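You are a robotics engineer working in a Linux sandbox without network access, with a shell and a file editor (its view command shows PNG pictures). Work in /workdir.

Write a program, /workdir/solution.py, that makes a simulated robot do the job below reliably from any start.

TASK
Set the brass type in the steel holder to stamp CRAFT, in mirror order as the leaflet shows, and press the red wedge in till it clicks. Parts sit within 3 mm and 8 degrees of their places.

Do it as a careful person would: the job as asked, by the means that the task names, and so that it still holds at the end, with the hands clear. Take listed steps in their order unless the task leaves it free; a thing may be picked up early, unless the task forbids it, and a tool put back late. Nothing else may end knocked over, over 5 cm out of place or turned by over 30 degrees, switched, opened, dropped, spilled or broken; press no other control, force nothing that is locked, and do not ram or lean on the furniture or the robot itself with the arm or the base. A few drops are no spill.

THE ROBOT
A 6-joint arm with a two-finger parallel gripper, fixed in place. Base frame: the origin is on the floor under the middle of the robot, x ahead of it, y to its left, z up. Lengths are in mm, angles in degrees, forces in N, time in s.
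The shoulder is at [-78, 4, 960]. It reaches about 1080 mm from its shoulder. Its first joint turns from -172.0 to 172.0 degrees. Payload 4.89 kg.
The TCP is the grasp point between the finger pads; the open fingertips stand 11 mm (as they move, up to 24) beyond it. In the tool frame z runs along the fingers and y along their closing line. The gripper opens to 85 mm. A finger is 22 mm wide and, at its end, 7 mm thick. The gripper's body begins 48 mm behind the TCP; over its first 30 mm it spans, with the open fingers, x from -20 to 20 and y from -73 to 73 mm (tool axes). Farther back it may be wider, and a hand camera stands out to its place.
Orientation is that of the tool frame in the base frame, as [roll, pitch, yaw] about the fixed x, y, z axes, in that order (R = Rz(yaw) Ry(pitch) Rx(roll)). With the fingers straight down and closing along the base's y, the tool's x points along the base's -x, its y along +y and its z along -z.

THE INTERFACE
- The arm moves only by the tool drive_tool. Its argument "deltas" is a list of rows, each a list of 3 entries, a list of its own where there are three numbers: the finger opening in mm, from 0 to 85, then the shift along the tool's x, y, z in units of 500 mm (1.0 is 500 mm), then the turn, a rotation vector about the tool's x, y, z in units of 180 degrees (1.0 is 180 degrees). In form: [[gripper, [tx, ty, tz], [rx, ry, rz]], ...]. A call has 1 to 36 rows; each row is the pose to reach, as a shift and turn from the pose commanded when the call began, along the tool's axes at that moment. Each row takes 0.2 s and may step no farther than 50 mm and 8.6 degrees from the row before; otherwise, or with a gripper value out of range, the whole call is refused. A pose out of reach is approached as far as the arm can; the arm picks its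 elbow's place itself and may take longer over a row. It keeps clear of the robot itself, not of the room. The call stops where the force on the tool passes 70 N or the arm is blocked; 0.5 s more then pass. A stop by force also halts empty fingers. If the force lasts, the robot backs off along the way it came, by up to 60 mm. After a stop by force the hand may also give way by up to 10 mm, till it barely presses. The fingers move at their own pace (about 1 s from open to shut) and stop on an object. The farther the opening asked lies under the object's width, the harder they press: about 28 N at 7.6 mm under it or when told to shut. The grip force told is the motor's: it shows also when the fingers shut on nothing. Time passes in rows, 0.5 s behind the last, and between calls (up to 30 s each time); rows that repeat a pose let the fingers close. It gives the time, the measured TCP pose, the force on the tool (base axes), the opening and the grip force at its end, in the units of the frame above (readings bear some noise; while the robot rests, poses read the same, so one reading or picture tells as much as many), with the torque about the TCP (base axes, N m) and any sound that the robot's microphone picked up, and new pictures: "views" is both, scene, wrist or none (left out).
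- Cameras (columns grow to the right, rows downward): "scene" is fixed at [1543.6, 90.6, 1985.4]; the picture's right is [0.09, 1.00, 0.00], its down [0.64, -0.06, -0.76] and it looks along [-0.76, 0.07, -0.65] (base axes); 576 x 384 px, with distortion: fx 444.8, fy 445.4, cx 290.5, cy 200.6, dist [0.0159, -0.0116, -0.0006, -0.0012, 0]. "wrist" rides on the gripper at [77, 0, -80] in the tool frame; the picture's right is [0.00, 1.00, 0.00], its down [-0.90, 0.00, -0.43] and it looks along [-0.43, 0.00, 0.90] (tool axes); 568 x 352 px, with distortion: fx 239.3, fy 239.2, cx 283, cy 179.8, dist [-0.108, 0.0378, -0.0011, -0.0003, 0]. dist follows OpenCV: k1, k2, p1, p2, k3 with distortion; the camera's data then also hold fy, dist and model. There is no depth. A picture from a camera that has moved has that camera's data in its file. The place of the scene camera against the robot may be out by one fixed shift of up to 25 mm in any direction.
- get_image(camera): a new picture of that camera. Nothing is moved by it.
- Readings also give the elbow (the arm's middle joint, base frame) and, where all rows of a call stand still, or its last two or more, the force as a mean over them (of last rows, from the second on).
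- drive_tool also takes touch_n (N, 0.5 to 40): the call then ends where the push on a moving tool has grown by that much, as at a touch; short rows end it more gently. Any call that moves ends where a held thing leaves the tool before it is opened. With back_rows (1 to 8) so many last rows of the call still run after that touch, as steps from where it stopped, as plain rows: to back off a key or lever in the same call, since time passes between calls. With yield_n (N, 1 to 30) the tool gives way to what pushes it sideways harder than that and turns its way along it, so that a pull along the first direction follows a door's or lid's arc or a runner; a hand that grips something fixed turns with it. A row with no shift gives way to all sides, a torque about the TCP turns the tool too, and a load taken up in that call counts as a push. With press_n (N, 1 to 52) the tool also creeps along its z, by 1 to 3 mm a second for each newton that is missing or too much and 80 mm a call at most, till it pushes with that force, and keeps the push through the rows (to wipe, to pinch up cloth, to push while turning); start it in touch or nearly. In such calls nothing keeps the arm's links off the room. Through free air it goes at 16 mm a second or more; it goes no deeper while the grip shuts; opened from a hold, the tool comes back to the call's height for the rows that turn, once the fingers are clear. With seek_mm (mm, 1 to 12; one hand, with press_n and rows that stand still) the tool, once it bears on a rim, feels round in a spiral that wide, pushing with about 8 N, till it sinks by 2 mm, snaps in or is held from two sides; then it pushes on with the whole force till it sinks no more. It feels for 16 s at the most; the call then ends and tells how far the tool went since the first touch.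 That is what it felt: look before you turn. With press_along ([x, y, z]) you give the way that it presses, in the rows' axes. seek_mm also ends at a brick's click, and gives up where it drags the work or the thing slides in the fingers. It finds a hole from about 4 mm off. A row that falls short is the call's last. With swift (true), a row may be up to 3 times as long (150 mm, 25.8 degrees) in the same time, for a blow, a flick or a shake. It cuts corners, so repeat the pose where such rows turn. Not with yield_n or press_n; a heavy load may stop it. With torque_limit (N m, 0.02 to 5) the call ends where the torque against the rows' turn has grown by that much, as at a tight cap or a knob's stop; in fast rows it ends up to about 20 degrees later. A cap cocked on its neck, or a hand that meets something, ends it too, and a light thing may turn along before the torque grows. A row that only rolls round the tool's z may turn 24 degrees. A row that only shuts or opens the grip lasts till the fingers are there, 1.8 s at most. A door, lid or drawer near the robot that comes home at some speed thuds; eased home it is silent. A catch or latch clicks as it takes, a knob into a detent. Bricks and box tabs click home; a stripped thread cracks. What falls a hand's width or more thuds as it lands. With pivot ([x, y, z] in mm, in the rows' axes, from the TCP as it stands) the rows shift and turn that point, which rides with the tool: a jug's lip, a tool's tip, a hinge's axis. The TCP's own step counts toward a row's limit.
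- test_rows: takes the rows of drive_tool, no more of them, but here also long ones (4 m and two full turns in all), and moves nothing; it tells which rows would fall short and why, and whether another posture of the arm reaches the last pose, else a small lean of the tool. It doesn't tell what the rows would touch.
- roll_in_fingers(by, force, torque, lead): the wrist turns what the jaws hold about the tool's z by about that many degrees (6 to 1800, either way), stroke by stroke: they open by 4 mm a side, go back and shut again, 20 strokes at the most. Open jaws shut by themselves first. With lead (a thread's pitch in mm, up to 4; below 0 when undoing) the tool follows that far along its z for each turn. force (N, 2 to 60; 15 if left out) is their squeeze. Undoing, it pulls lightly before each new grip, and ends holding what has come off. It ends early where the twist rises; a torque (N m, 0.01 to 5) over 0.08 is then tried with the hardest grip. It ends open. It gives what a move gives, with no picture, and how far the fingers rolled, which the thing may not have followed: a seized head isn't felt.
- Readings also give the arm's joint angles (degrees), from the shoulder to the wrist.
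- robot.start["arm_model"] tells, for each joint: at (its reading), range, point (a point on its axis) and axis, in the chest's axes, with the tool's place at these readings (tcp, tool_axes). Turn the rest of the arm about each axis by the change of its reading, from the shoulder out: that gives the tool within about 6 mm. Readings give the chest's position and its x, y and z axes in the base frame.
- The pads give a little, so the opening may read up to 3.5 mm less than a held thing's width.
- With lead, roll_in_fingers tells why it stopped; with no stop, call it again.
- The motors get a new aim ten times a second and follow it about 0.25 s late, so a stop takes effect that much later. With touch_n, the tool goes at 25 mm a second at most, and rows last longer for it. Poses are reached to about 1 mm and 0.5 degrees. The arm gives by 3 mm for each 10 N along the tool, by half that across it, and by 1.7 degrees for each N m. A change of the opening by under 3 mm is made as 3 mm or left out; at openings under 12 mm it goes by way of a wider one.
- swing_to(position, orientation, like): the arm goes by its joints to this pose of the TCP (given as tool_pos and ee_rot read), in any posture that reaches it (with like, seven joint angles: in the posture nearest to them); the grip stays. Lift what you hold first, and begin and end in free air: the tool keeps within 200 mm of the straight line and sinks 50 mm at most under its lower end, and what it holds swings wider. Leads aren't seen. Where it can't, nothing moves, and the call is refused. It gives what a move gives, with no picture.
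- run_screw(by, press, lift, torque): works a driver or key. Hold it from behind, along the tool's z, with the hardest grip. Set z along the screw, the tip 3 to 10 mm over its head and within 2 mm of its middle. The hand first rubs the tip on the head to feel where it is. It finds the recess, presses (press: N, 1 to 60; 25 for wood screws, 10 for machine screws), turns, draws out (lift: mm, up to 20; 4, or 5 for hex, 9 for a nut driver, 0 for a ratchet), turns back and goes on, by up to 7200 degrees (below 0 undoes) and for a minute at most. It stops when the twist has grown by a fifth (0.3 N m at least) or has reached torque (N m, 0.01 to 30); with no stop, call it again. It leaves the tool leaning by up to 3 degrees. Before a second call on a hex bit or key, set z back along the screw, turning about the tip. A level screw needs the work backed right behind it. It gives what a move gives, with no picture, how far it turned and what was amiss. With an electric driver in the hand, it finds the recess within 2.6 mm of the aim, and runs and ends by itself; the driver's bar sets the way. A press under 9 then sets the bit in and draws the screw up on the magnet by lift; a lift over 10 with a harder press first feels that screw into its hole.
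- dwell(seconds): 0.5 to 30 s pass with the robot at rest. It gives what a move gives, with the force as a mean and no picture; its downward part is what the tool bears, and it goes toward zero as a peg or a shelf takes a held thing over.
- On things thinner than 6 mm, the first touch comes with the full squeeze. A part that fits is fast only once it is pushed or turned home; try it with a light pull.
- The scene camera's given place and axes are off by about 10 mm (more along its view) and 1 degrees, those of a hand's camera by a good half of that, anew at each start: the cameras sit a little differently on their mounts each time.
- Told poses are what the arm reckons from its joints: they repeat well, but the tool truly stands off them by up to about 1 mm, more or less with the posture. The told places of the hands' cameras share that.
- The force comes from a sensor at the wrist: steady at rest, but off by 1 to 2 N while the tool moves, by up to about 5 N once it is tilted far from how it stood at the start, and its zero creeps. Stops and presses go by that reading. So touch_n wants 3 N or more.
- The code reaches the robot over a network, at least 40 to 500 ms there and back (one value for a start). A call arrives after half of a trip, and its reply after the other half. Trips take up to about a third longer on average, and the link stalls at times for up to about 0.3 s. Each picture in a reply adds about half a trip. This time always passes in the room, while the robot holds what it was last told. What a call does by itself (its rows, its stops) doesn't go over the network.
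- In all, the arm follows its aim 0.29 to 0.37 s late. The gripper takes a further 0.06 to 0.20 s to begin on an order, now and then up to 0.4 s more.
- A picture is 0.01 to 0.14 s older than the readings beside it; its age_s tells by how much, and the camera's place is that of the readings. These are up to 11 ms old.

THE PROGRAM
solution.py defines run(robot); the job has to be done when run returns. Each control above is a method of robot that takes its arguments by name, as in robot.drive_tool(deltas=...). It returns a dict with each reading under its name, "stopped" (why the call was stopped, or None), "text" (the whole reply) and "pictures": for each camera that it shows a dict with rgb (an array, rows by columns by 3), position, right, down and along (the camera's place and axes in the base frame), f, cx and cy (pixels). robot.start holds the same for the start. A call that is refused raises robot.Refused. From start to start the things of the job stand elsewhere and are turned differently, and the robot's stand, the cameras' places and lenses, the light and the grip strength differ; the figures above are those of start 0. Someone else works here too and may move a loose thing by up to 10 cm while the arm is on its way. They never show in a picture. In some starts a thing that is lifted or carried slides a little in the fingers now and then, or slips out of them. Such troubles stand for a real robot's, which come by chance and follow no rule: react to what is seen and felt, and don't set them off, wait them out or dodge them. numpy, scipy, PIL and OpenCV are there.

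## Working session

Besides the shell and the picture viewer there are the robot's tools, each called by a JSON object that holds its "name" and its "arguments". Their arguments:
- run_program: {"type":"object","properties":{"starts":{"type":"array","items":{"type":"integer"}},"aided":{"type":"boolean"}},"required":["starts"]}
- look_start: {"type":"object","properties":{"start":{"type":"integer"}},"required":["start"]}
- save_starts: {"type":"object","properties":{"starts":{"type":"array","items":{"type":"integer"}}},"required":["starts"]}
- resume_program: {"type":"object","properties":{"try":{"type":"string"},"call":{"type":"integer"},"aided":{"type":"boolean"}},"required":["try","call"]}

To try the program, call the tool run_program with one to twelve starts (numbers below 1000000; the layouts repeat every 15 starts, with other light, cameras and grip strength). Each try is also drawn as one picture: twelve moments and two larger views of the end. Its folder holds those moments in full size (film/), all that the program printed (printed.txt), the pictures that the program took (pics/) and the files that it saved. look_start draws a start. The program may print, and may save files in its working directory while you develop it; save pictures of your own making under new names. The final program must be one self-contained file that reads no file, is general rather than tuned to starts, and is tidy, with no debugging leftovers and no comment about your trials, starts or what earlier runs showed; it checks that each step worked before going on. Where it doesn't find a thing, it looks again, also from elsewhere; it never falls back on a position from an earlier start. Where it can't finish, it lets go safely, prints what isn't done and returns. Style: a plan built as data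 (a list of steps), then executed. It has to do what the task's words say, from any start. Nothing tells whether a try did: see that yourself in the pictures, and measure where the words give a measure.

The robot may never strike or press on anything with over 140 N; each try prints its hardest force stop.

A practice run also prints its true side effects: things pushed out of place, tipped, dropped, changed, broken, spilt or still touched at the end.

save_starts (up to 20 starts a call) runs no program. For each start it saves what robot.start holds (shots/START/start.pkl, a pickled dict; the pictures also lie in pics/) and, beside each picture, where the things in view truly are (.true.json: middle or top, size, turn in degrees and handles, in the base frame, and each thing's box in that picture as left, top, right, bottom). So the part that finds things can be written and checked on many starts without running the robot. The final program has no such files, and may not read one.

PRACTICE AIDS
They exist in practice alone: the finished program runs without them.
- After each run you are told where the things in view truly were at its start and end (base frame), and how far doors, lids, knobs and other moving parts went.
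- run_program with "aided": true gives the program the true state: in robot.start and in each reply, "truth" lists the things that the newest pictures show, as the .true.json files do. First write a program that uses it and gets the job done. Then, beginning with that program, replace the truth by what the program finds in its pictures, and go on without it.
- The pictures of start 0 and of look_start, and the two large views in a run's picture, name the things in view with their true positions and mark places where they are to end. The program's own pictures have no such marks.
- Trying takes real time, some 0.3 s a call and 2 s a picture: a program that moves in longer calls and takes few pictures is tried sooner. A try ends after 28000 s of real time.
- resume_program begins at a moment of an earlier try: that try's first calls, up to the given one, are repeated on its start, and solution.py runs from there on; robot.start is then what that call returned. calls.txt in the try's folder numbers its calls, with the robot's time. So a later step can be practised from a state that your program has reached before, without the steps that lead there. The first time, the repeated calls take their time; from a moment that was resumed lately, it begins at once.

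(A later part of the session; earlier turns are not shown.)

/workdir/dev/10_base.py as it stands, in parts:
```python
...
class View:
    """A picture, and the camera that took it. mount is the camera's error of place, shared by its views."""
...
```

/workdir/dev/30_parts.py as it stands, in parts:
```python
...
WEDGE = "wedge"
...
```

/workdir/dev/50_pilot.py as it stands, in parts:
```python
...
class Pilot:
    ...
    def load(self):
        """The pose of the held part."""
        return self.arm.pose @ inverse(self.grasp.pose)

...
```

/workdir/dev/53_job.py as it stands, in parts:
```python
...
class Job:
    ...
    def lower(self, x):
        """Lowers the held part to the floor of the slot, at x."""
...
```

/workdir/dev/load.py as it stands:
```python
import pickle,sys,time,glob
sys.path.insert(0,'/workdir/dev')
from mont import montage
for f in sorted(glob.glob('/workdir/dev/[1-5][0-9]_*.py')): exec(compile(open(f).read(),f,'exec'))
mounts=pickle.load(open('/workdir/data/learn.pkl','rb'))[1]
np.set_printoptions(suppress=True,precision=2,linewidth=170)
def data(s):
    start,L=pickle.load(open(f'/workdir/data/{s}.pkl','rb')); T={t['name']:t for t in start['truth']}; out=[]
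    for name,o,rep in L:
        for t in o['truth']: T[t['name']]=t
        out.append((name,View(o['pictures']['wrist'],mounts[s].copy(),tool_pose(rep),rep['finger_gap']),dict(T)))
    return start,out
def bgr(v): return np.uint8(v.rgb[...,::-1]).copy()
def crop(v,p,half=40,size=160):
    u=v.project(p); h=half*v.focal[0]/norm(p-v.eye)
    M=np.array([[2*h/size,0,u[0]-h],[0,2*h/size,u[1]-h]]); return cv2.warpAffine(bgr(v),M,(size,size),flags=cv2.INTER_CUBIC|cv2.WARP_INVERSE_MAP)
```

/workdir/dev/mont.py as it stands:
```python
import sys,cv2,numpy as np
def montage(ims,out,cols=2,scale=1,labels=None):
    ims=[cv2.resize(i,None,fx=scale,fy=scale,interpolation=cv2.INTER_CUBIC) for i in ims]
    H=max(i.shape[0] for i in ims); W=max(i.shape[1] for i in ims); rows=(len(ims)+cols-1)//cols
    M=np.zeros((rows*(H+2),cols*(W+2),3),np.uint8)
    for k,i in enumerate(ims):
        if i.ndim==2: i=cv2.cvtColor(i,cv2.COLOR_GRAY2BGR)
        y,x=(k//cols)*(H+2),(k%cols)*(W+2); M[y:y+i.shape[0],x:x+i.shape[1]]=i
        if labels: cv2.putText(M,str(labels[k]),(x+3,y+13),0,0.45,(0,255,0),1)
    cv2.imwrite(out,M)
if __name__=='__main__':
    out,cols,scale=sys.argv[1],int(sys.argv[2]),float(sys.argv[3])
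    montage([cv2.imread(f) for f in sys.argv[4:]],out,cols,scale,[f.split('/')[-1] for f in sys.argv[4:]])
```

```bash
        """The best grasps with which the part can be brought to all these poses. The wedge goes in either way round."""
        grasps = []
        for grasp in setting_grasps(part):
            cost = grasp.cost + max(self.pilot.cost(goal @ grasp.pose, grasp.width + SPREAD, part) for goal in goals)
            if cost < np.inf:
                grasps.append(replace(grasp, cost=cost))
        if not grasps:
            raise Trouble(f"the place of {part.name} is out of reach")
        return sorted(grasps, key=lambda grasp: grasp.cost)[:8]

    def direct(self, part, pose, fitting):
        """The cost, the grasp and the part's pose for taking it straight to the holder."""
        turns = (0, 180) if part.name == WEDGE else (0,)
        options = [(cost, grasp, pose @ turn(z=yaw)) for yaw in turns if tilt(pose) < 25
                   for cost, grasp in self.ranked(part, pose @ turn(z=yaw), fitting)]
        return min(options, key=lambda option: option[0], default=(np.inf, None, pose))

    def outlook(self, part, pose, fitting):
        """What it will still cost to get the part to the holder from this pose."""
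        if tilt(pose) < 45:
            return self.direct(part, pose, fitting[:3])[0]
        ranked = self.ranked(part, pose, tipping_grasps(part, pose))
        return (REGRASP + 4) * round(tilt(pose) / 90) + (ranked[0][0] if ranked else np.inf)

    def resting_place(self, part, grasp, fitting):
        """The cost and the pose of the best place to set the part down from this grasp."""
        options = [(np.inf, None)]
        for (rank, spot), yaw in itertools.product(enumerate(self.bench.spots(part)), range(0, 360, 30)):
            pose = hanging(yaw, grasp.lean) @ inverse(grasp.pose)
            pose = part.resting(shift(*(spot - pose[:3, 3])) @ pose, self.bench.height)
            cost = 0.3 * rank + self.pilot.cost(pose @ grasp.pose, grasp.width + SPREAD, part)
            if cost < min(options, key=lambda option: option[0])[0]:
                options.append((cost + min(self.outlook(part, pose, fitting), 50), pose))
        return min(options, key=lambda option: option[0])

    def transfer(self, part, fitting):
        """The cost of the best way to set the part down elsewhere, and the grasp for it."""
        options = [(np.inf, None)]
        for grasps in (tipping_grasps(part, part.pose), carrying_grasps(part, part.pose)):
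            for cost, grasp in self.ranked(part, part.pose, grasps)[:3]:
                options.append((cost + REGRASP + self.resting_place(part, grasp, fitting)[0], grasp))
        return min(options, key=lambda option: option[0])

    def fetch(self, part, goals):
        """Ends with the part in the hand, in a grasp that suits these poses."""
        for _ in range(12):
            if not part.sure:
                self.eye.locate(part)
            fitting = self.fitting(part, goals)
            cost, grasp, part.pose = self.direct(part, part.pose, fitting)
            detour, other = self.transfer(part, fitting) if cost > REGRASP + fitting[0].cost else (np.inf, None)
            if min(cost, detour) == np.inf:
                raise Trouble(f"the fingers can't get at {part.name}")
            if cost <= detour:
                if self.pick(part, grasp):
                    return
            elif self.pick(part, other):
                self.set_aside(fitting)
        raise Trouble(f"{part.name} can't be taken the right way round")

    def pick(self, part, grasp):
        """Lifts the part. Returns False where the pictures on the way call for a new plan."""
        pilot, opening = self.pilot, grasp.width + SPREAD
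        pilot.travel(pilot.raised(part.pose @ grasp.pose, HOVER), opening)
        for _ in range(3):
            view = self.eye.snap()
            self.eye.refresh(view, part)
            pose = self.eye.refit(part, view, part.pose)
            part.sure = pose is not None and norm((pose - part.pose)[:3, 3]) < 5
            part.pose = part.pose if pose is None else pose
            goal = part.pose @ grasp.pose
            if not part.sure or pilot.cost(goal, opening, part) == np.inf:
                return False
            if norm((goal - self.arm.pose)[:3, 3]) < 1.2:
                break
            pilot.approach(goal)
        part.sure = False
        if not -3.5 < self.arm.grip(0) - grasp.width < 2.5:
            pilot.failures.append(goal)
            self.arm.grip(opening)
            raise Trouble(f"the fingers did not close on {part.name} as they should")
        pilot.held, pilot.grasp = part, replace(grasp, pose=shift(*inverse(part.pose)[:3, :3] @ ((self.arm.pose - goal)[:3, 3])) @ grasp.pose)
        pilot.rise(CROSSING + 4)
        return True

    def set_aside(self, fitting):
        """Sets the held part down on a clear piece of the bench."""
        pilot, part, grasp = self.pilot, self.pilot.held, self.pilot.grasp
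        for _ in range(3):
            pose = self.resting_place(part, grasp, fitting)[1]
            if pose is None:
                raise Trouble(f"there is no place to set {part.name} down")
            pilot.travel(pilot.raised(pose @ grasp.pose, HOVER))
            self.eye.refresh(self.eye.snap())
            if self.bench.room(pose[None, :3, 3], part)[0] > 22 and pilot.cost(pose @ grasp.pose, grasp.width + SPREAD, part) < np.inf:
                break
        pilot.approach(shift(z=9) @ pose @ grasp.pose)
        if not pilot.feel(-18 * UP):
            pilot.failures.append(pose @ grasp.pose)
            raise Trouble(f"{part.name} found no rest on the bench")
        self.release()

    def release(self):
        """Opens the fingers and rises clear."""
        pilot, part = self.pilot, self.pilot.held
        part.pose, part.sure, pilot.held = pilot.load, False, None
        self.arm.grip(pilot.grasp.width + SPREAD)
        pilot.approach(pilot.raised(self.arm.aim, 20))
        pilot.rise(HOVER - 20)
E
cat > dev/53_job.py <<'E'


# ---------------------------------------------------------------- the job

END = SLOT_LENGTH / 2 - 8.0     # how far from the slot's middle the wedge stands when it touches an end
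RUN_UP = 5.0                    # a letter goes in this far short of its place and is slid home


def seat(letter):
    """Where along the slot the middle of a letter belongs."""
    before = WORD[:WORD.index(letter)]
    return SLOT_LENGTH / 2 - sum(TYPE_WIDTH[other] for other in before) - TYPE_WIDTH[letter] / 2


class Job:
    """The steps of the plan. Each raises Trouble unless it has seen or felt that it worked."""

    def __init__(self, robot):
        self.arm = Arm(robot)
        self.pilot = Pilot(self.arm)
        self.eye = Eye(robot, self.pilot)
        self.hand = Hand(self.pilot, self.eye)
        self.done = set()

    @property
    def bench(self):
        return self.pilot.bench

    def in_slot(self, part, x, lift=0.0):
        """The pose of a part that stands in the slot at x, or so far above its floor."""
        return self.bench.holder @ shift(x, 0, part.size[2] / 2 - SLOT_DEPTH + lift)

    def slot_place(self, part, pose):
        """Where the part's foot is: along the slot, across it, and above its floor."""
        x, y, _ = place(inverse(self.bench.holder), pose[:3, 3])
        return np.array([x, y, part.foot(pose) - self.bench.holder[2, 3] + SLOT_DEPTH])

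    def survey(self):
        self.eye.survey()

    def find_catch(self):
        """Only one end of the slot has the catch for the wedge. It does not show, but the wedge stands higher on it."""
        wedge, pilot = self.bench.parts[WEDGE], self.pilot
        self.hand.fetch(wedge, [self.in_slot(wedge, side * END, 6) for side in (1, -1)])
        steps = []
        for side in (1, -1):
            self.lower(side * (END - 7))
            floor, along = self.arm.pose[2, 3], side * self.bench.holder[:3, 0]
            pilot.go(shift(z=2.5) @ self.arm.aim)
            if not pilot.feel(11 * along, 3.0, 0.6):
                raise Trouble("the wedge did not meet the slot's end")
            pilot.go(shift(*(-0.3 * along)) @ self.arm.aim)
            if not pilot.feel(-5 * UP, 3.0, 0.5):
                raise Trouble("the wedge did not meet the slot's floor")
            steps.append(self.arm.pose[2, 3] - floor)
            pilot.go(shift(*(-2 * along)) @ self.arm.aim)
            pilot.approach(pilot.raised(self.arm.aim, 14))
        if not (0.7 < max(steps) < 2.0 and abs(min(steps)) < 0.5):
            raise Trouble("the two ends of the slot could not be told apart")
        if steps[0] > steps[1]:
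            self.bench.holder = self.bench.holder @ turn(z=180)

    def put_by(self):
        if self.pilot.held:
            wedge = self.pilot.held
            self.hand.set_aside(self.hand.fitting(wedge, [self.in_slot(wedge, -END - 0.0, 16)]))

    def set_letter(self, letter):
        part, pilot = self.bench.parts[letter], self.pilot
        self.clear_slot(part)
        self.hand.fetch(part, [self.in_slot(part, seat(letter) - RUN_UP, 8)])
        self.lower(seat(letter) - RUN_UP)
        pilot.go(shift(z=1.0) @ self.arm.aim)
        if not pilot.feel((RUN_UP + 3) * self.bench.holder[:3, 0], 3.0, 0.6):
            raise Trouble(f"{letter} did not meet what it is to stand against")
        pilot.feel(-4 * UP, 3.0, 0.6)
        self.hand.release()
        self.bench.seated.append(part)
        self.check_row(self.eye.snap())

    def put_wedge(self):
        wedge = self.bench.parts[WEDGE]
        self.clear_slot(wedge)
        self.hand.fetch(wedge, [self.in_slot(wedge, 0.2 - END, 16)])
        self.arm.sounds.clear()
        self.lower(0.2 - END)
        self.hand.release()
        self.bench.seated.append(wedge)
        self.check_row(self.eye.snap())

    def press_wedge(self):
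        wedge, pilot = self.bench.parts[WEDGE], self.pilot
        for force in (30.0, 40.0):
            pose = self.pressing_pose()
            pilot.travel(pilot.raised(pose, 35), 0)
            before = self.bench.holder
            self.check_row(self.eye.snap())
            pose = self.bench.holder @ inverse(before) @ pose
            pilot.approach(shift(z=7) @ pose)
            pilot.settle(shift(z=7) @ pose)
            self.arm.slide(-(9 + 0.4 * force) * UP, 1.5, touch_n=force)
            pilot.rise(35)
            if any(word in sound for sound in self.arm.sounds for word in ("snap", "click")):
                return
        raise Trouble("the wedge did not click")

    def inspect(self):
        holder = self.bench.holder
        view = self.eye.look(holder[:3, 3], heading(holder[:3, 0]) + 180) or self.eye.look(holder[:3, 3])
        self.check_row(view or self.eye.snap())

    def pressing_pose(self):
        """The shut fingertips on the middle of the wedge's head."""
        wedge, holder = self.bench.parts[WEDGE], self.bench.holder
        head = self.in_slot(wedge, -END) @ shift(z=wedge.size[2] / 2)
        options = []
        for yaw, lean in itertools.product(range(0, 360, 90), LEANS):
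            pose = head @ hanging(yaw, lean) @ shift(PAD * np.sign(lean), 0, -fingertip(0))
            options.append((0.3 * abs(lean) + (yaw != 180) + self.pilot.cost(shift(z=4) @ pose, 0, wedge), pose))
        cost, pose = min(options, key=lambda option: option[0])
        if cost == np.inf:
            raise Trouble("the wedge is out of reach")
        return pose

    def lower(self, x):
        """Lowers the held part to the floor of the slot, at x."""
        pilot, part = self.pilot, self.pilot.held
        for sideways in (0, 0.9, -0.9, 1.8, -1.8):
            self.line_up(x)
            goal = self.in_slot(part, x, SLOT_DEPTH + 3) @ shift(y=sideways) @ pilot.grasp.pose
            pilot.go(pilot.raised(goal, 14))
            pilot.settle(pilot.raised(goal, 14))
            touched = pilot.feel(goal[:3, 3] - self.arm.pose[:3, 3], 4.0, 2.5)
            if not touched:
                pilot.settle(goal)
                touched = pilot.feel(-11 * UP, 4.0, 1.2) or pilot.feel(-7 * UP, 3.0, 0.6)
            if touched and self.slot_place(part, pilot.load)[2] < 4.5:
                return
            pilot.approach(pilot.raised(self.arm.aim, 14))
        raise Trouble(f"{part.name} does not go into the slot")

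    def line_up(self, x):
        """Hovers over the slot and measures the holder, and how the part sits in the fingers."""
        pilot, part = self.pilot, self.pilot.held
        for _ in range(3):
            pilot.travel(pilot.raised(self.in_slot(part, x) @ pilot.grasp.pose, 42))
            view = self.eye.snap()
            expected = view.tool @ inverse(pilot.grasp.pose)
            part.pose = self.eye.refit(part, view, expected, IN_HAND, heading(view.tool[:3, 0]))
            if part.pose is None or norm((part.pose - expected)[:3, 3]) > 7 or tilt(part.pose) > 15:
                part.pose = expected
                raise Trouble(f"{part.name} has shifted in the fingers")
            pilot.grasp = replace(pilot.grasp, pose=inverse(part.pose) @ view.tool)
            if self.eye.confirm_holder(view):
                return
            self.eye.locate_holder()
        raise Trouble("the holder does not stay put")

    def clear_slot(self, coming):
        """Takes out whatever has got into the free part of the slot."""
        for part in self.bench.parts.values():
            if part.pose is not None and part not in (coming, *self.bench.seated) and part.name in (*WORD, WEDGE):
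                if (np.abs(self.slot_place(part, part.pose)[:2]) < HOLDER[:2] / 2).all():
                    self.hand.fetch(part, [self.in_slot(part, 0, 30)])
                    self.put_by()

    def check_row(self, view):
        """Checks that all that was set stands in its place; what doesn't, and all after it, is to be set anew."""
        bench = self.bench
        for again in (False, True):
            if self.eye.confirm_holder(view):
                faults = [k for k, part in enumerate(bench.seated) if not self.stands(part, view)]
                if not faults:
                    return
            elif not again:
                self.eye.locate_holder()
            else:
                faults = [len(bench.seated) - 1]
            if not again:
                view = self.eye.look(bench.holder[:3, 3], heading(bench.holder[:3, 0])) or self.eye.look(bench.holder[:3, 3]) or view
        astray, bench.seated = bench.seated[faults[0]:], bench.seated[:faults[0]]
        for part in astray:
            part.sure = False
        self.done -= {step for step in PLAN if step.part in [part.name for part in astray]}
        raise Trouble(f"{astray[0].name} is not in its place")

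    def stands(self, part, view):
        expected = self.in_slot(part, 0.2 - END, 0.6) if part.name == WEDGE else self.in_slot(part, seat(part.name))
        pose = self.eye.refit(part, view, expected)
        if pose is not None:
            error = inverse(expected) @ pose
            if norm(error[:3, 3]) < 2.5 and norm(rotvec(error)) < 6:
                part.pose = pose
                return True
        return False

    def recover(self):
        """Gets the hand empty and clear after a step has failed."""
        if self.bench is None:
            return
        self.arm.follow(self.arm.line(self.arm.aim, self.pilot.raised(self.arm.aim, self.bench.height + 110 - self.arm.aim[2, 3]), 8))
        self.pilot.check()
        if self.pilot.held:
            part = self.pilot.held
            self.hand.set_aside(self.hand.fitting(part, [self.in_slot(part, 0, 30)]))


IN_HAND = (1.0, 0.3, 3, 0, 3, 0)


@dataclass(frozen=True)
class Step:
    says: str
    action: object
    arguments: tuple = ()
    part: str = None


PLAN = [
    Step("find the type, the wedge and the holder", Job.survey),
    Step("feel which end of the slot takes the wedge", Job.find_catch),
    Step("stand the wedge aside", Job.put_by),
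    *[Step(f"set {letter}", Job.set_letter, (letter,), letter) for letter in WORD],
    Step("put the wedge in", Job.put_wedge, (), WEDGE),
    Step("press the wedge till it clicks", Job.press_wedge, (), WEDGE),
    Step("look the work over", Job.inspect),
]
TROUBLES = 14


def run(robot):
    job, troubles = Job(robot), 0
    while troubles < TROUBLES and (steps := [step for step in PLAN if step not in job.done]):
        try:
            steps[0].action(job, *steps[0].arguments)
            job.done.add(steps[0])
        except (Trouble, robot.Refused) as trouble:
            print(f"Could not {steps[0].says}: {trouble}.")
            troubles += 1
            try:
                job.recover()
            except (Trouble, robot.Refused) as trouble:
                print(f"Could not free the hand: {trouble}.")
    undone = [step.says for step in PLAN if step not in job.done]
    print("Not done: " + "; ".join(undone) + "." if undone else f"{WORD} is set and the wedge has clicked.")
E
python - <<'E'
import re
p='/workdir/dev/10_base.py'; s=open(p).read()
s=s.replace("from dataclasses import dataclass, field","from dataclasses import dataclass, replace")
s=s.replace("def reaches(self, pose, least_bend=14.0)","def reaches(self, pose, least_bend=12.0)")
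s=s.replace('''    def shown(self, blocks=()):''','''    def sees(self, point):
        return sample(cv2.erode(self.shown(), np.ones((25, 25))), self.project([point]))[0] > 0.5

    def shown(self, blocks=()):''')
open(p,'w').write(s)
p='/workdir/dev/30_parts.py'; s=open(p).read()
s=s.replace("@dataclass\nclass Part","@dataclass(eq=False)\nclass Part")
s=s.replace('''    @functools.cached_property
    def shape(self):''','''    @property
    def box(self):
        return corners(-self.size / 2, self.size / 2)

    @functools.cached_property
    def shape(self):''')
s=s.replace('''    def colour(self, view):''','''    def shows_glyph(self, pose):
        return self.name != WEDGE and tilt(pose) < 50

    def quarters(self, pose):
        """The four turns of the part's frame that have z along its uppermost axis."""
        rest = max(RESTS, key=lambda rest: (pose @ rest)[2, 2])
        return [rest @ turn(z=yaw) for yaw in range(0, 360, 90)]

    def steadied(self, pose, height):
        """A measured pose, made level and set on the bench where it nearly is."""
        quarter = self.quarters(pose)[0]
        if tilt(pose @ quarter) < 8:
            pose = shift(*pose[:3, 3]) @ turn(z=heading((pose @ quarter)[:3, 0])) @ inverse(quarter)
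        return self.resting(pose, height) if self.foot(pose) < height + 3 else pose

    def colour(self, view):''')
open(p,'w').write(s)
p='/workdir/dev/40_relief.py'; s=open(p).read()
s=s.replace("        self.holder = None\n","        self.holder = None\n        self.seated = []\n")
s=s.replace('''    def blocks(self, without=None):''','''    def move_holder(self, pose):
        for part in self.seated:
            part.pose = pose @ inverse(self.holder) @ part.pose
        self.holder = pose

    def blocks(self, without=None):''')
open(p,'w').write(s)
E
cat > dev/appendix.py <<'E'


# ---- development logging (not part of the final program)
import pickle as _pk, time as _time, traceback as _tb
_F=open('dev.log','w'); _T={}; _V=[]; _J=[]
np.set_printoptions(suppress=True,precision=1,linewidth=170)
def _log(*a):
    print('%6.1f'%(_J[0].arm.reply['t'] if _J else 0),*a,file=_F,flush=True)
def _tn(n): return 'locking wedge' if n==WEDGE else 'type holder' if n=='holder' else 'letter %s type'%n.lower()
def _fmt(x):
    if isinstance(x,np.ndarray) and x.shape==(4,4): return '[%s yaw %.1f tilt %.1f]'%(x[:3,3],heading(x[:3,0]),tilt(x))
    if isinstance(x,Part): return x.name
    if isinstance(x,Grasp): return 'G(%s w%.0f c%.1f dn%d)'%(_fmt(x.pose),x.width,x.cost,x.lean)
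    if isinstance(x,View): return 'v%s'%getattr(x,'n','?')
    if isinstance(x,(float,np.floating)): return '%.2f'%x
    if isinstance(x,(list,tuple)): return '('+', '.join(map(_fmt,x[:4]))+('..' if len(x)>4 else '')+')'
    return str(x)[:60]
_D=[0]
def _trace(owner,name,args=True,result=True,after=None):
    f=getattr(owner,name) if owner else globals()[name]
    def g(*a,**k):
        b=a[1:] if owner else a
        head='  '*_D[0]+name+(' '+' '.join(map(_fmt,b)) if args else ''); _D[0]+=1
        if owner is Job: _log(head,'...')
        try: r=f(*a,**k)
        except BaseException as e:
            _log(head,'RAISED',repr(e)[:150]); raise
        finally: _D[0]-=1
        if owner is not Job or after: _log(head,'->',_fmt(r) if result else '',after(a,r) if after else '')
        return r
    setattr(owner,name,g) if owner else globals().__setitem__(name,g)
    return g
def _truth(n):
    t=_T.get(_tn(n)); return 'TRUE %s yaw %s tilt %s'%(t['centre'],t['yaw'],t['tilt']) if t else ''
_init=Job.__init__
def _i(self,robot):
    _init(self,robot); _J[:]=[self]; gi=robot.get_image
    class _R:
        def __getattr__(s,n): return getattr(robot,n)
        def get_image(s,**k):
            o=gi(**k)
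            for t in o.get('truth') or []: _T[t['name']]=t
            return o
    self.eye.robot=_R()
Job.__init__=_i
_snap=Eye.snap
def _s(self):
    v=_snap(self); v.n=len(_V); b=self.bench
    _V.append(dict(rgb=np.uint8(v.rgb),told=v.told,focal=v.focal,centre=v.centre,dist=v.dist,tool=v.tool,gap=v.gap,truth=dict(_T),t=self.arm.reply['t']))
    return v
Eye.snap=_s
_trace(Eye,'look')
_trace(Eye,'chart',False,True,lambda a,r:'h %.1f'%a[0].bench.height)
_trace(Eye,'calibrate',False,True,lambda a,r:str(a[0].mount))
_trace(None,'fit_mount',False)
_trace(None,'fit_holder',False,True,lambda a,r:_truth('holder'))
_trace(None,'guess_pose',False)
_trace(Eye,'examine',True,True,lambda a,r:_fmt(a[1].pose)+_truth(a[1].name))
_trace(Eye,'leads'); _trace(Eye,'locate'); _trace(Eye,'locate_holder',False)
_trace(Eye,'read_glyph',False)
_last={}
def _keep(name):
    f=globals()[name]
    def g(*a,**k):
        r=f(*a,**k); _last['q']=r[1]; return r
    globals()[name]=g
_keep('fit_letter'); _keep('fit_outline')
_refit=Eye.refit
def _r(self,part,view,pose,*a):
    r=_refit(self,part,view,pose,*a); e=None if r is None else inverse(pose)@r
    _log('  '*_D[0]+'refit',part.name,_fmt(view),'hand' if a else '','q %.3f'%_last['q'],None if r is None else (e[:3,3],rotvec(e)),_fmt(r),_truth(part.name)); return r
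Eye.refit=_r
_trace(Hand,'pick',True,True,lambda a,r:'gap %.1f'%a[0].arm.gap); _trace(Hand,'transfer',False); _trace(Hand,'set_aside',False); _trace(Hand,'fetch',False)
_trace(Pilot,'feel',True,True,lambda a,r:'%s F %s'%(a[0].arm.pose[:3,3],a[0].arm.reply['ft_force'])+(' slot %s'%_J[0].slot_place(a[0].held,a[0].load) if a[0].held else ''))
_call=Arm._call
def _c(self,rows,options):
    r=_call(self,rows,options)
    if r and not ('force' in r and 'touch_n' in options): _log('STOP',r,_fmt(rows[-1]),'bend %.1f'%self.posture(rows[-1])[1])
    if self.reply.get('heard'): _log('HEARD',self.reply['heard'])
    return r
Arm._call=_c
for _n in ('lower','recover','check_row','clear_slot'): _trace(Job,_n)
PLAN=[replace(s,action=_trace(Job,s.action.__name__) if s.arguments in ((),('C',)) else getattr(Job,s.action.__name__)) for s in PLAN]
_run=run
def run(robot):
    t0=_time.process_time()
    try: _run(robot)
    except Exception: _tb.print_exc(file=_F); print(_tb.format_exc()[-600:])
    finally:
        _log('cpu %.0f'%(_time.process_time()-t0))
        _pk.dump((_V,_J[0].eye.mount,_J[0].bench and _J[0].bench.height),open('views.pkl','wb'))
E
cat > build.sh <<'E'
#!/bin/bash
cd /workdir; cat dev/[1-5][0-9]_*.py > solution.py
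[ "$1" = final ] || cat dev/appendix.py >> solution.py
python -m py_compile solution.py && wc -l solution.py; rm -rf __pycache__
E
chmod +x build.sh; ./build.sh
```

```text
1768 solution.py
```

{"name": "run_program", "arguments": {"starts": [0], "aided": true}}

```text
start 0: the program ran to its end; ended at 1236 s after 683 calls; force stops 0; side effects: none; picture: runs/013_start0/film.png
truly, at the start (base frame, mm): type holder middle [551.0, 744.0, 752.0], turned -71.0 degrees; letter c type middle [367.0, 589.0, 752.0], turned -153.0 degrees; letter r type middle [268.0, 589.0, 752.0], turned -178.0 degrees; letter a type middle [336.0, 688.0, 752.0], turned 26.0 degrees; letter f type middle [448.0, 625.0, 752.0], turned -33.0 degrees; letter t type middle [373.0, 852.0, 752.0], turned 147.0 degrees; locking wedge middle [393.0, 784.0, 748.0], turned 153.0 degrees; letter e type middle [222.0, 715.0, 762.0], turned 0.0 degrees
truly, at the end (base frame, mm): type holder middle [550.0, 743.0, 752.0], turned -71.0 degrees; letter c type middle [564.0, 703.0, 766.0], turned -71.0 degrees; letter r type middle [558.0, 720.0, 766.0], turned -71.0 degrees; letter a type middle [552.0, 739.0, 766.0], turned -72.0 degrees; letter f type middle [541.0, 771.0, 765.0], turned -161.0 degrees; letter t type middle [373.0, 852.0, 752.0], turned 147.0 degrees; locking wedge middle [439.0, 747.0, 755.0], turned -30.0 degrees; leaflet middle [476.0, 1014.0, 873.0], turned 7.0 degrees; letter j type middle [268.0, 815.0, 762.0], turned 0.0 degrees; type board middle [245.0, 740.0, 747.0], turned 0.0 degrees; cracked strap middle [744.0, 964.0, 746.0], turned 8.0 degrees; scrap tray middle [850.0, 960.0, 752.0], turned 0.0 degrees
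Could not feel which end of the slot takes the wedge: wedge has shifted in the fingers.
Could not free the hand: wedge slipped out of the fingers.
Could not set C: C did not meet what it is to stand against.
Could not set C: C can't be taken the right way round.
Could not set F: F is not in its place.
Could not set F: F is not in its place.
Could not set F: F is not in its place.
Could not set F: F is not in its place.
Could not set F: F is not in its place.
Could not set F: F slipped out of the fingers.
Could not set F: the fingers can't get at F.
Could not set F: the fingers can't get at F.
Could not set F: the fingers can't get at F.
Could not set F: the fingers can't get at F.
Could not set F: the fingers can't get at F.
Not done: set F; set T; put the wedge in; press the wedge till it clicks; look the work over.
```

```bash
cd /workdir && wc -l dev/[1-5]*.py dev/appendix.py; cut -c1-230 runs/013_start0/dev.log | grep -v " look " | head -120
```

```text
  314 dev/10_base.py
  191 dev/20_letters.py
   85 dev/30_holder.py
  146 dev/30_parts.py
  129 dev/40_relief.py
  118 dev/50_pilot.py
  268 dev/51_eye.py
  181 dev/52_hand.py
  245 dev/53_job.py
   91 dev/appendix.py
 1768 total
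   0.0 survey  ...
  23.3   chart -> (C, R, A, F..) h 754.0
  62.3     fit_mount -> (763.11, 0.17) 
  62.3   calibrate -> ((v8, v9, v10, v11..), 740.11) [ 4.   7.3  6.3 -0.1  0.3 -0.3]
  62.3   chart -> (C, R, A, F..) h 740.1
  85.1     fit_holder -> ([[552.1 743.5 764.1] yaw 108.8 tilt 0.0], 0.86) TRUE [551.0, 744.0, 752.0] yaw -71.0 tilt 0
  85.1   locate_holder -> None 
  85.1   leads wedge (v0, v1, v2, v3..) [366.5 670.3 740.1] -> ([393.1 782.5 750.1]) 
  85.1 find_catch  ...
  99.5         guess_pose -> (([[394.4 783.7 747.6] yaw -71.3 tilt 89.7], 0.01), ([[394.8 783.5 747.4] yaw -66.0 tilt 90.7], 0.01), ([[394.8 783.5 747.4] yaw -65.3 tilt 90.7], 0.01), ([[394.2 783.8 750. ] yaw 61.4 tilt 88.7], 0.13
 120.6         guess_pose -> (([[394.4 783.7 747.8] yaw -54.9 tilt 89.7], 0.01), ([[395.  783.4 747.8] yaw -31.6 tilt 93.3], 0.02), ([[395.  783.4 747.8] yaw -31.6 tilt 93.3], 0.02), ([[394.2 783.8 747.7] yaw 66.0 tilt 91.0], 0.16
 120.6       examine wedge [393.1 782.5 750.1] -> True [[394.4 783.7 748.1] yaw -27.2 tilt 90.0]TRUE [393.0, 784.0, 748.0] yaw 153.0 tilt 90
 120.6     locate wedge -> None 
 120.6     transfer -> (14.79, G([[-15.8  -0.   20.5] yaw -180.0 tilt 150.0] w21 c3.2 dn-30)) 
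 129.5       refit wedge v24  q 0.011 (array([ 0. , -0.1, -0.4]), array([ 0.2, -0. , -0. ])) [[394.  783.8 748.1] yaw -27.4 tilt 90.0] TRUE [393.0, 784.0, 748.0] yaw 153.0 tilt 90
 133.1       refit wedge v25  q 0.005 (array([0. , 0.3, 0.3]), array([-0.3,  0. ,  0. ])) [[394.4 783.9 748.1] yaw -27.1 tilt 90.0] TRUE [393.0, 784.0, 748.0] yaw 153.0 tilt 90
 136.2     pick wedge G([[-15.8  -0.   20.5] yaw -180.0 tilt 150.0] w21 c3.2 dn-30) -> True gap 21.3
 148.0       feel [ -0.  -0. -18.] -> True [367.4 767.9 776.2] F [-0.7, 0.3, 0.8] slot [ 71.2 155.9 -13.5]
 152.3     set_aside -> None 
 162.3         guess_pose -> (([[382.3 759.5 755.4] yaw 149.7 tilt 1.7], 0.03), ([[382.1 759.5 758.3] yaw 149.7 tilt 178.9], 0.03), ([[382.1 759.6 758.3] yaw 149.7 tilt 178.9], 0.03), ([[381.9 758.9 755.3] yaw 150.3 tilt 90.0], 0.
 181.7         guess_pose -> (([[382.  759.4 754.7] yaw 149.5 tilt 0.3], 0.02), ([[381.9 759.5 756.8] yaw 149.6 tilt 179.9], 0.04), ([[381.9 759.5 756.8] yaw 149.6 tilt 179.9], 0.04), ([[382.2 759.7 756.2] yaw -32.3 tilt 83.7], 0.
 181.7       examine wedge [381.6 760.5 755.6] -> True [[382.  759.4 755.1] yaw 149.5 tilt 0.0]TRUE [381.0, 760.0, 755.0] yaw 150.0 tilt 0
 181.7     locate wedge -> None 
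 186.5       refit wedge v34  q 0.011 (array([-0.1, -0. ,  0. ]), array([0. , 0. , 0.1])) [[382.1 759.4 755.1] yaw 149.7 tilt 0.0] TRUE [381.0, 760.0, 755.0] yaw 150.0 tilt 0
 189.8       refit wedge v35  q 0.010 (array([-0.3,  0.2,  0. ]), array([0. , 0. , 0.4])) [[382.2 759.1 755.1] yaw 150.1 tilt 0.0] TRUE [381.0, 760.0, 755.0] yaw 150.0 tilt 0
 193.1     pick wedge G([[-7.3 -0.  25.8] yaw 180.0 tilt 173.0] w21 c1.5 dn-7) -> True gap 21.3
 193.1   fetch -> None 
 193.1   lower 36.50 ...
 195.3     refit wedge v36 hand q 0.191 (array([ 2.7, -0.8, -1.5]), array([-0. , -2.5,  0. ])) [[540.8 778.7 808.8] yaw 109.1 tilt 2.3] TRUE [539.0, 778.0, 811.0] yaw 109.0 tilt 0
 195.3     fit_holder -> ([[551.9 743.8 764.1] yaw 108.8 tilt 0.0], 0.74) TRUE [551.0, 744.0, 752.0] yaw -71.0 tilt 0
 199.7     feel [ -0.6   0.2 -13.8] 4.00 2.50 -> False [541.6 769.3 809.5] F [0.0, 0.3, 0.2] slot [36.4  0.5 13. ]
 203.5     feel [ -0.  -0. -11.] 4.00 1.20 -> False [541.8 769.4 798.9] F [0.3, 0.2, 0.0] slot [36.5  0.3  2.4]
 207.6     feel [-0. -0. -7.] 3.00 0.60 -> True [542.  769.4 795.2] F [0.0, -0.3, 0.4] slot [36.4  0.1 -1.3]
 215.1   feel [-3.6 10.4  0. ] 3.00 0.60 -> True [539.4 778.3 797.9] F [0.4, -0.7, -0.4] slot [45.5 -0.3  1.3]
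 220.0   feel [-0. -0. -5.] 3.00 0.50 -> True [539.5 778.3 796.5] F [-0.2, 0.4, 0.7] slot [45.5 -0.4 -0.1]
 222.4   lower -36.50 ...
 225.2     refit wedge v37 hand q 0.219 None None TRUE [563.0, 708.0, 812.0] yaw 109.0 tilt 2
 225.2   lower -36.50 RAISED Trouble('wedge has shifted in the fingers')
 225.2 find_catch  RAISED Trouble('wedge has shifted in the fingers')
 225.2 recover  ...
 231.2 STOP stopped in row 19: the held thing left the tool; the commanded pose is now the measured one [[433.2 751.1 837.3] yaw 150.0 tilt 173.0] bend 50.3
 231.2   set_aside RAISED Trouble('wedge slipped out of the fingers')
 231.2 recover  RAISED Trouble('wedge slipped out of the fingers')
 231.2 find_catch  ...
 240.9         guess_pose -> (([[422.1 758.1 747.8] yaw -122.5 tilt 90.0], 0.01), ([[421.9 758.2 748. ] yaw -71.3 tilt 89.0], 0.01), ([[421.9 758.2 748. ] yaw -70.4 tilt 88.9], 0.01), ([[422.5 757.9 751. ] yaw -120.1 tilt 90.3], 0
 265.4         guess_pose -> (([[422.1 758.  747.7] yaw -127.1 tilt 89.9], 0.01), ([[421.5 758.4 747.7] yaw 174.6 tilt 91.6], 0.02), ([[421.5 758.3 747.7] yaw 174.7 tilt 91.6], 0.02), ([[421.7 758.4 747.4] yaw 62.8 tilt 91.0], 0.1
 265.4       examine wedge [441.6 745.8 755.3] -> True [[422.1 758.  748.1] yaw 150.2 tilt 90.0]TRUE [421.0, 759.0, 748.0] yaw 153.0 tilt 90
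 265.4     locate wedge -> None 
 265.4     transfer -> (15.06, G([[-20.5   0.   11.8] yaw -0.0 tilt 120.0] w21 c3.2 dn60)) 
 271.8       refit wedge v45  q 0.009 (array([ 0. , -0.1, -0.1]), array([ 0., -0., -0.])) [[422.2 758.1 748.1] yaw 150.2 tilt 90.0] TRUE [421.0, 759.0, 748.0] yaw 153.0 tilt 90
 275.1       refit wedge v46  q 0.006 (array([0. , 0.1, 0.2]), array([ 0.3,  0. , -0. ])) [[422.  758.  748.1] yaw 149.9 tilt 90.0] TRUE [421.0, 759.0, 748.0] yaw 153.0 tilt 90
 278.2     pick wedge G([[-20.5   0.   11.8] yaw -0.0 tilt 120.0] w21 c3.2 dn60) -> True gap 21.3
 296.4       feel [ -0.  -0. -18.] -> True [393.9 756.3 766.7] F [-0.8, -0.2, 0.6] slot [ 47.1 132.1 -14.4]
 300.4     set_aside -> None 
 315.0         guess_pose -> (([[412.4 745.6 755.4] yaw 149.2 tilt 1.5], 0.02), ([[412.4 745.6 758.6] yaw 149.2 tilt 178.1], 0.03), ([[412.4 745.6 758.5] yaw 149.2 tilt 178.1], 0.03), ([[412.4 745.7 755. ] yaw -30.5 tilt 86.2], 0.
 329.1         guess_pose -> (([[412.3 745.5 754.7] yaw 149.4 tilt 1.0], 0.02), ([[412.3 745.5 756.8] yaw 149.3 tilt 178.6], 0.03), ([[412.3 745.5 756.8] yaw 149.3 tilt 178.6], 0.03), ([[412.5 745.9 756.2] yaw -31.8 tilt 84.8], 0.
 329.1       examine wedge [411.6 745.8 754.7] -> True [[412.3 745.5 755.1] yaw 149.4 tilt 0.0]TRUE [411.0, 746.0, 755.0] yaw 150.0 tilt 0
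 329.1     locate wedge -> None 
 333.7       refit wedge v55  q 0.010 (array([-0.1,  0.2,  0. ]), array([ 0. ,  0. , -0.7])) [[412.3 745.3 755.1] yaw 148.7 tilt 0.0] TRUE [411.0, 746.0, 755.0] yaw 150.0 tilt 0
 337.1       refit wedge v56  q 0.009 (array([-0.2, -0. ,  0. ]), array([0. , 0. , 0.8])) [[412.5 745.2 755.1] yaw 149.5 tilt 0.0] TRUE [411.0, 746.0, 755.0] yaw 150.0 tilt 0
 340.2     pick wedge G([[-7.3 -0.  25.8] yaw 180.0 tilt 173.0] w21 c1.5 dn-7) -> True gap 21.7
 340.2   fetch -> None 
 340.2   lower 36.50 ...
 342.1     refit wedge v57 hand q 0.145 (array([ 2.5, -0.9, -1.3]), array([-0. , -2.1,  0. ])) [[540.8 779.2 808.8] yaw 108.8 tilt 2.0] TRUE [540.0, 779.0, 810.0] yaw 108.0 tilt 0
 342.1     fit_holder -> ([[552.  743.5 764.1] yaw 108.9 tilt 0.0], 0.71) TRUE [551.0, 744.0, 752.0] yaw -71.0 tilt 0
 346.6     feel [  0.6   0.  -13.4] 4.00 2.50 -> False [542.7 769.3 809.3] F [-0.2, 0.2, 0.2] slot [36.2 -0.2 13.4]
 350.5     feel [ -0.  -0. -11.] 4.00 1.20 -> False [542.4 769.1 797.9] F [-0.3, 0.2, -0.4] slot [36.1  0.1  2. ]
 354.7     feel [-0. -0. -7.] 3.00 0.60 -> True [542.6 769.2 794.5] F [-0.3, 0.5, 0.3] slot [36.2 -0.2 -1.4]
 362.1   feel [-3.6 10.4  0. ] 3.00 0.60 -> True [539.5 777.7 796.8] F [0.1, -0.9, -0.7] slot [45.2  0.   0.9]
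 366.9   feel [-0. -0. -5.] 3.00 0.50 -> True [539.8 777.5 795.8] F [0.0, 0.2, 0.6] slot [44.9 -0.1 -0.1]
 369.4   lower -36.50 ...
 372.1     refit wedge v58 hand q 0.181 (array([ 1.5, -0.2, -1.5]), array([ 0. ,  2.3, -0. ])) [[563.6 709.2 809. ] yaw 108.9 tilt 2.4] TRUE [563.0, 708.0, 812.0] yaw 108.0 tilt 2
 372.1     fit_holder -> ([[552.4 742.4 764.1] yaw 108.9 tilt 0.0], 0.74) TRUE [551.0, 744.0, 752.0] yaw -71.0 tilt 0
 376.5     feel [ -0.8  -0.2 -14. ] 4.00 2.50 -> False [567.  697.1 809.4] F [-0.4, -0.3, 0.0] slot [-36.1   0.1  12.4]
 382.9     feel [ -0.  -0. -11.] 4.00 1.20 -> False [567.2 696.3 800.2] F [-0.6, 0.1, 0.2] slot [-37.    0.1   3.2]
 386.1     feel [-0. -0. -7.] 3.00 0.60 -> False [567.4 696.6 794.3] F [-0.8, -0.1, 2.6] slot [-36.7  -0.1  -2.7]
 389.7     refit wedge v59 hand q 0.161 (array([0.1, 0. , 0.2]), array([ 0. ,  1.3, -0. ])) [[564.2 706.1 811.1] yaw 108.9 tilt 1.5] TRUE [563.0, 705.0, 814.0] yaw 108.0 tilt 0
 389.7     fit_holder -> ([[552.5 742.2 764.1] yaw 108.8 tilt 0.0], 0.81) TRUE [551.0, 744.0, 752.0] yaw -71.0 tilt 0
 394.3     feel [  0.7  -0.5 -13.9] 4.00 2.50 -> False [566.8 695.1 809.8] F [-0.5, 0.1, -0.3] slot [-36.9   0.8  13.3]
 399.9     feel [ -0.  -0. -11.] 4.00 1.20 -> False [567.2 696.  797.7] F [0.3, 0.5, 0.1] slot [-36.1   0.1   1.2]
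 404.3     feel [-0. -0. -7.] 3.00 0.60 -> True [567.2 695.8 794. ] F [-0.1, 0.3, 0.0] slot [-36.4   0.2  -2.5]
 410.8   feel [  3.5 -10.4  -0. ] 3.00 0.60 -> True [568.  692.9 796. ] F [-0.3, 0.9, 0.0] slot [-39.3   0.4  -0.5]
 416.3   feel [-0. -0. -5.] 3.00 0.50 -> True [568.  692.8 794. ] F [-0.3, 0.6, 0.2] slot [-39.4   0.4  -2.5]
 418.8 put_by  ...
 432.5     feel [ -0.  -0. -18.] -> True [432.3 751.3 780. ] F [0.0, 0.0, 0.4] slot [ -38.2 -103.9  -16.9]
 436.5   set_aside -> None 
 436.5 set_letter C ...
 436.5   clear_slot C ...
 438.9       refit C v61  q 0.939 (array([ 0.2, -0.4,  0. ]), array([0. , 0. , 1.8])) [[420.7 659.4 751.6] yaw -152.9 tilt 0.0] TRUE [420.0, 660.0, 752.0] yaw -153.0 tilt 0
 442.3       refit C v62  q 0.792 (array([-0.2, -0.1,  0. ]), array([ 0. ,  0. , -0.8])) [[420.8 659.6 751.6] yaw -153.7 tilt 0.0] TRUE [420.0, 660.0, 752.0] yaw -153.0 tilt 0
 445.4     pick C G([[-2.2  0.  24.8] yaw -0.0 tilt 173.0] w22 c1.1 dn-7) -> True gap 22.0
 445.4   fetch -> None 
 445.4   lower 37.70 ...
 448.5     refit C v63 hand q 0.894 (array([1.6, 0.5, 0.3]), array([-0., -7., -0.])) [[565.9 703.9 808.1] yaw -71.3 tilt 6.7] TRUE [564.0, 706.0, 808.0] yaw -71.0 tilt 0
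 448.5     fit_holder -> ([[552.  742.8 764.1] yaw -71.4 tilt 0.0], 0.69) TRUE [550.0, 743.0, 752.0] yaw -71.0 tilt 0
 452.9     feel [ -0.2  -0.1 -13.3] 4.00 2.50 -> False [562.7 707.7 803.1] F [-0.6, 0.4, -0.8] slot [37.1 -0.6 12.9]
 456.8     feel [ -0.  -0. -11.] 4.00 1.20 -> False [563.5 707.7 792.3] F [-1.2, -0.4, -0.8] slot [37.3  0.2  2.1]
 460.0     feel [-0. -0. -7.] 3.00 0.60 -> True [563.6 707.7 790.9] F [-1.2, 0.0, 0.0] slot [37.4  0.3  0.7]
 465.7   feel [ 2.6 -7.6  0. ] 3.00 0.60 -> False [565.8 701.3 792. ] F [-2.5, 3.0, -1.0] slot [44.   0.3  1.8]
 465.7 set_letter C RAISED Trouble('C did not meet what it is to stand against')
 465.7 recover  ...
 479.9     feel [ -0.  -0. -18.] -> True [369.4 608.7 777.3] F [-0.2, 0.2, 0.3] slot [  66.6 -218.4  -13.6]
 484.1   set_aside -> None 
 484.1 set_letter C ...
 484.1   clear_slot C ...
 494.6         read_glyph -> [[368.3 609.1 751. ] yaw 149.6 tilt 0.4] 
 494.6       examine C [366.3 610.  753. ] -> True [[368.3 609.1 751.6] yaw 149.6 tilt 0.0]TRUE [367.0, 610.0, 752.0] yaw 150.0 tilt 0
 494.6     locate C -> None 
 502.9       refit C v68  q 0.898 (array([0.3, 0.1, 0. ]), array([0. , 0. , 0.5])) [[368.  609.1 751.6] yaw 150.1 tilt 0.0] TRUE [367.0, 610.0, 752.0] yaw 150.0 tilt 0
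 506.3       refit C v69  q 0.713 None None TRUE [367.0, 610.0, 752.0] yaw 150.0 tilt 0
 506.3     pick C G([[-3.7  0.  23.6] yaw 0.0 tilt 180.0] w22 c0.4 dn0) -> False gap 34.4
 518.3         read_glyph -> [[368.3 609.2 751.9] yaw 149.6 tilt 0.2] 
 518.3       examine C [368.  609.1 751.6] -> True [[368.3 609.2 751.6] yaw 149.6 tilt 0.0]TRUE [367.0, 610.0, 752.0] yaw 150.0 tilt 0
 518.3     locate C -> None 
 526.6       refit C v73  q 0.888 (array([0.3, 0.3, 0. ]), array([0. , 0. , 0.5])) [[367.9 609.2 751.6] yaw 150.1 tilt 0.0] TRUE [367.0, 610.0, 752.0] yaw 150.0 tilt 0
 530.0       refit C v74  q 0.711 None None TRUE [367.0, 610.0, 752.0] yaw 150.0 tilt 0
 530.0     pick C G([[-3.7  0.  23.6] yaw 0.0 tilt 180.0] w22 c0.4 dn0) -> False gap 34.4
 541.5         read_glyph -> [[368.3 609.  751.4] yaw 149.0 tilt 0.6] 
 541.5       examine C [367.9 609.2 751.6] -> True [[368.3 609.  751.6] yaw 149.0 tilt 0.0]TRUE [367.0, 610.0, 752.0] yaw 150.0 tilt 0
 541.5     locate C -> None 
```

```bash
cd /workdir && cat >> dev/load.py <<'E'
def runviews(folder):
    V,mount,height=pickle.load(open(f'/workdir/runs/{folder}/views.pkl','rb')); out=[]
    for d in V:
        v=View.__new__(View); v.__dict__.update(d); v.rgb=np.float32(d['rgb']); v.mount=mount.copy(); out.append(v)
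    return out,height
def tn(n): return 'locking wedge' if n==WEDGE else 'type holder' if n=='holder' else 'letter %s type'%n.lower()
E
cat > /tmp/a.py <<'E'
exec(open('/workdir/dev/load.py').read())
V,h=runviews('013_start0')
ims=[]
for k,n in ((36,WEDGE),(37,WEDGE),(57,WEDGE),(61,'C'),(62,'C'),(63,'C'),(68,'C'),(69,'C')):
    v=V[k]; ims.append(crop(v,np.array(v.truth[tn(n)]['centre']),30,300))
montage(ims,'pics/m.png',4,1,[36,37,57,61,62,63,68,69])
E
python /tmp/a.py
```

```text
(no output)
```

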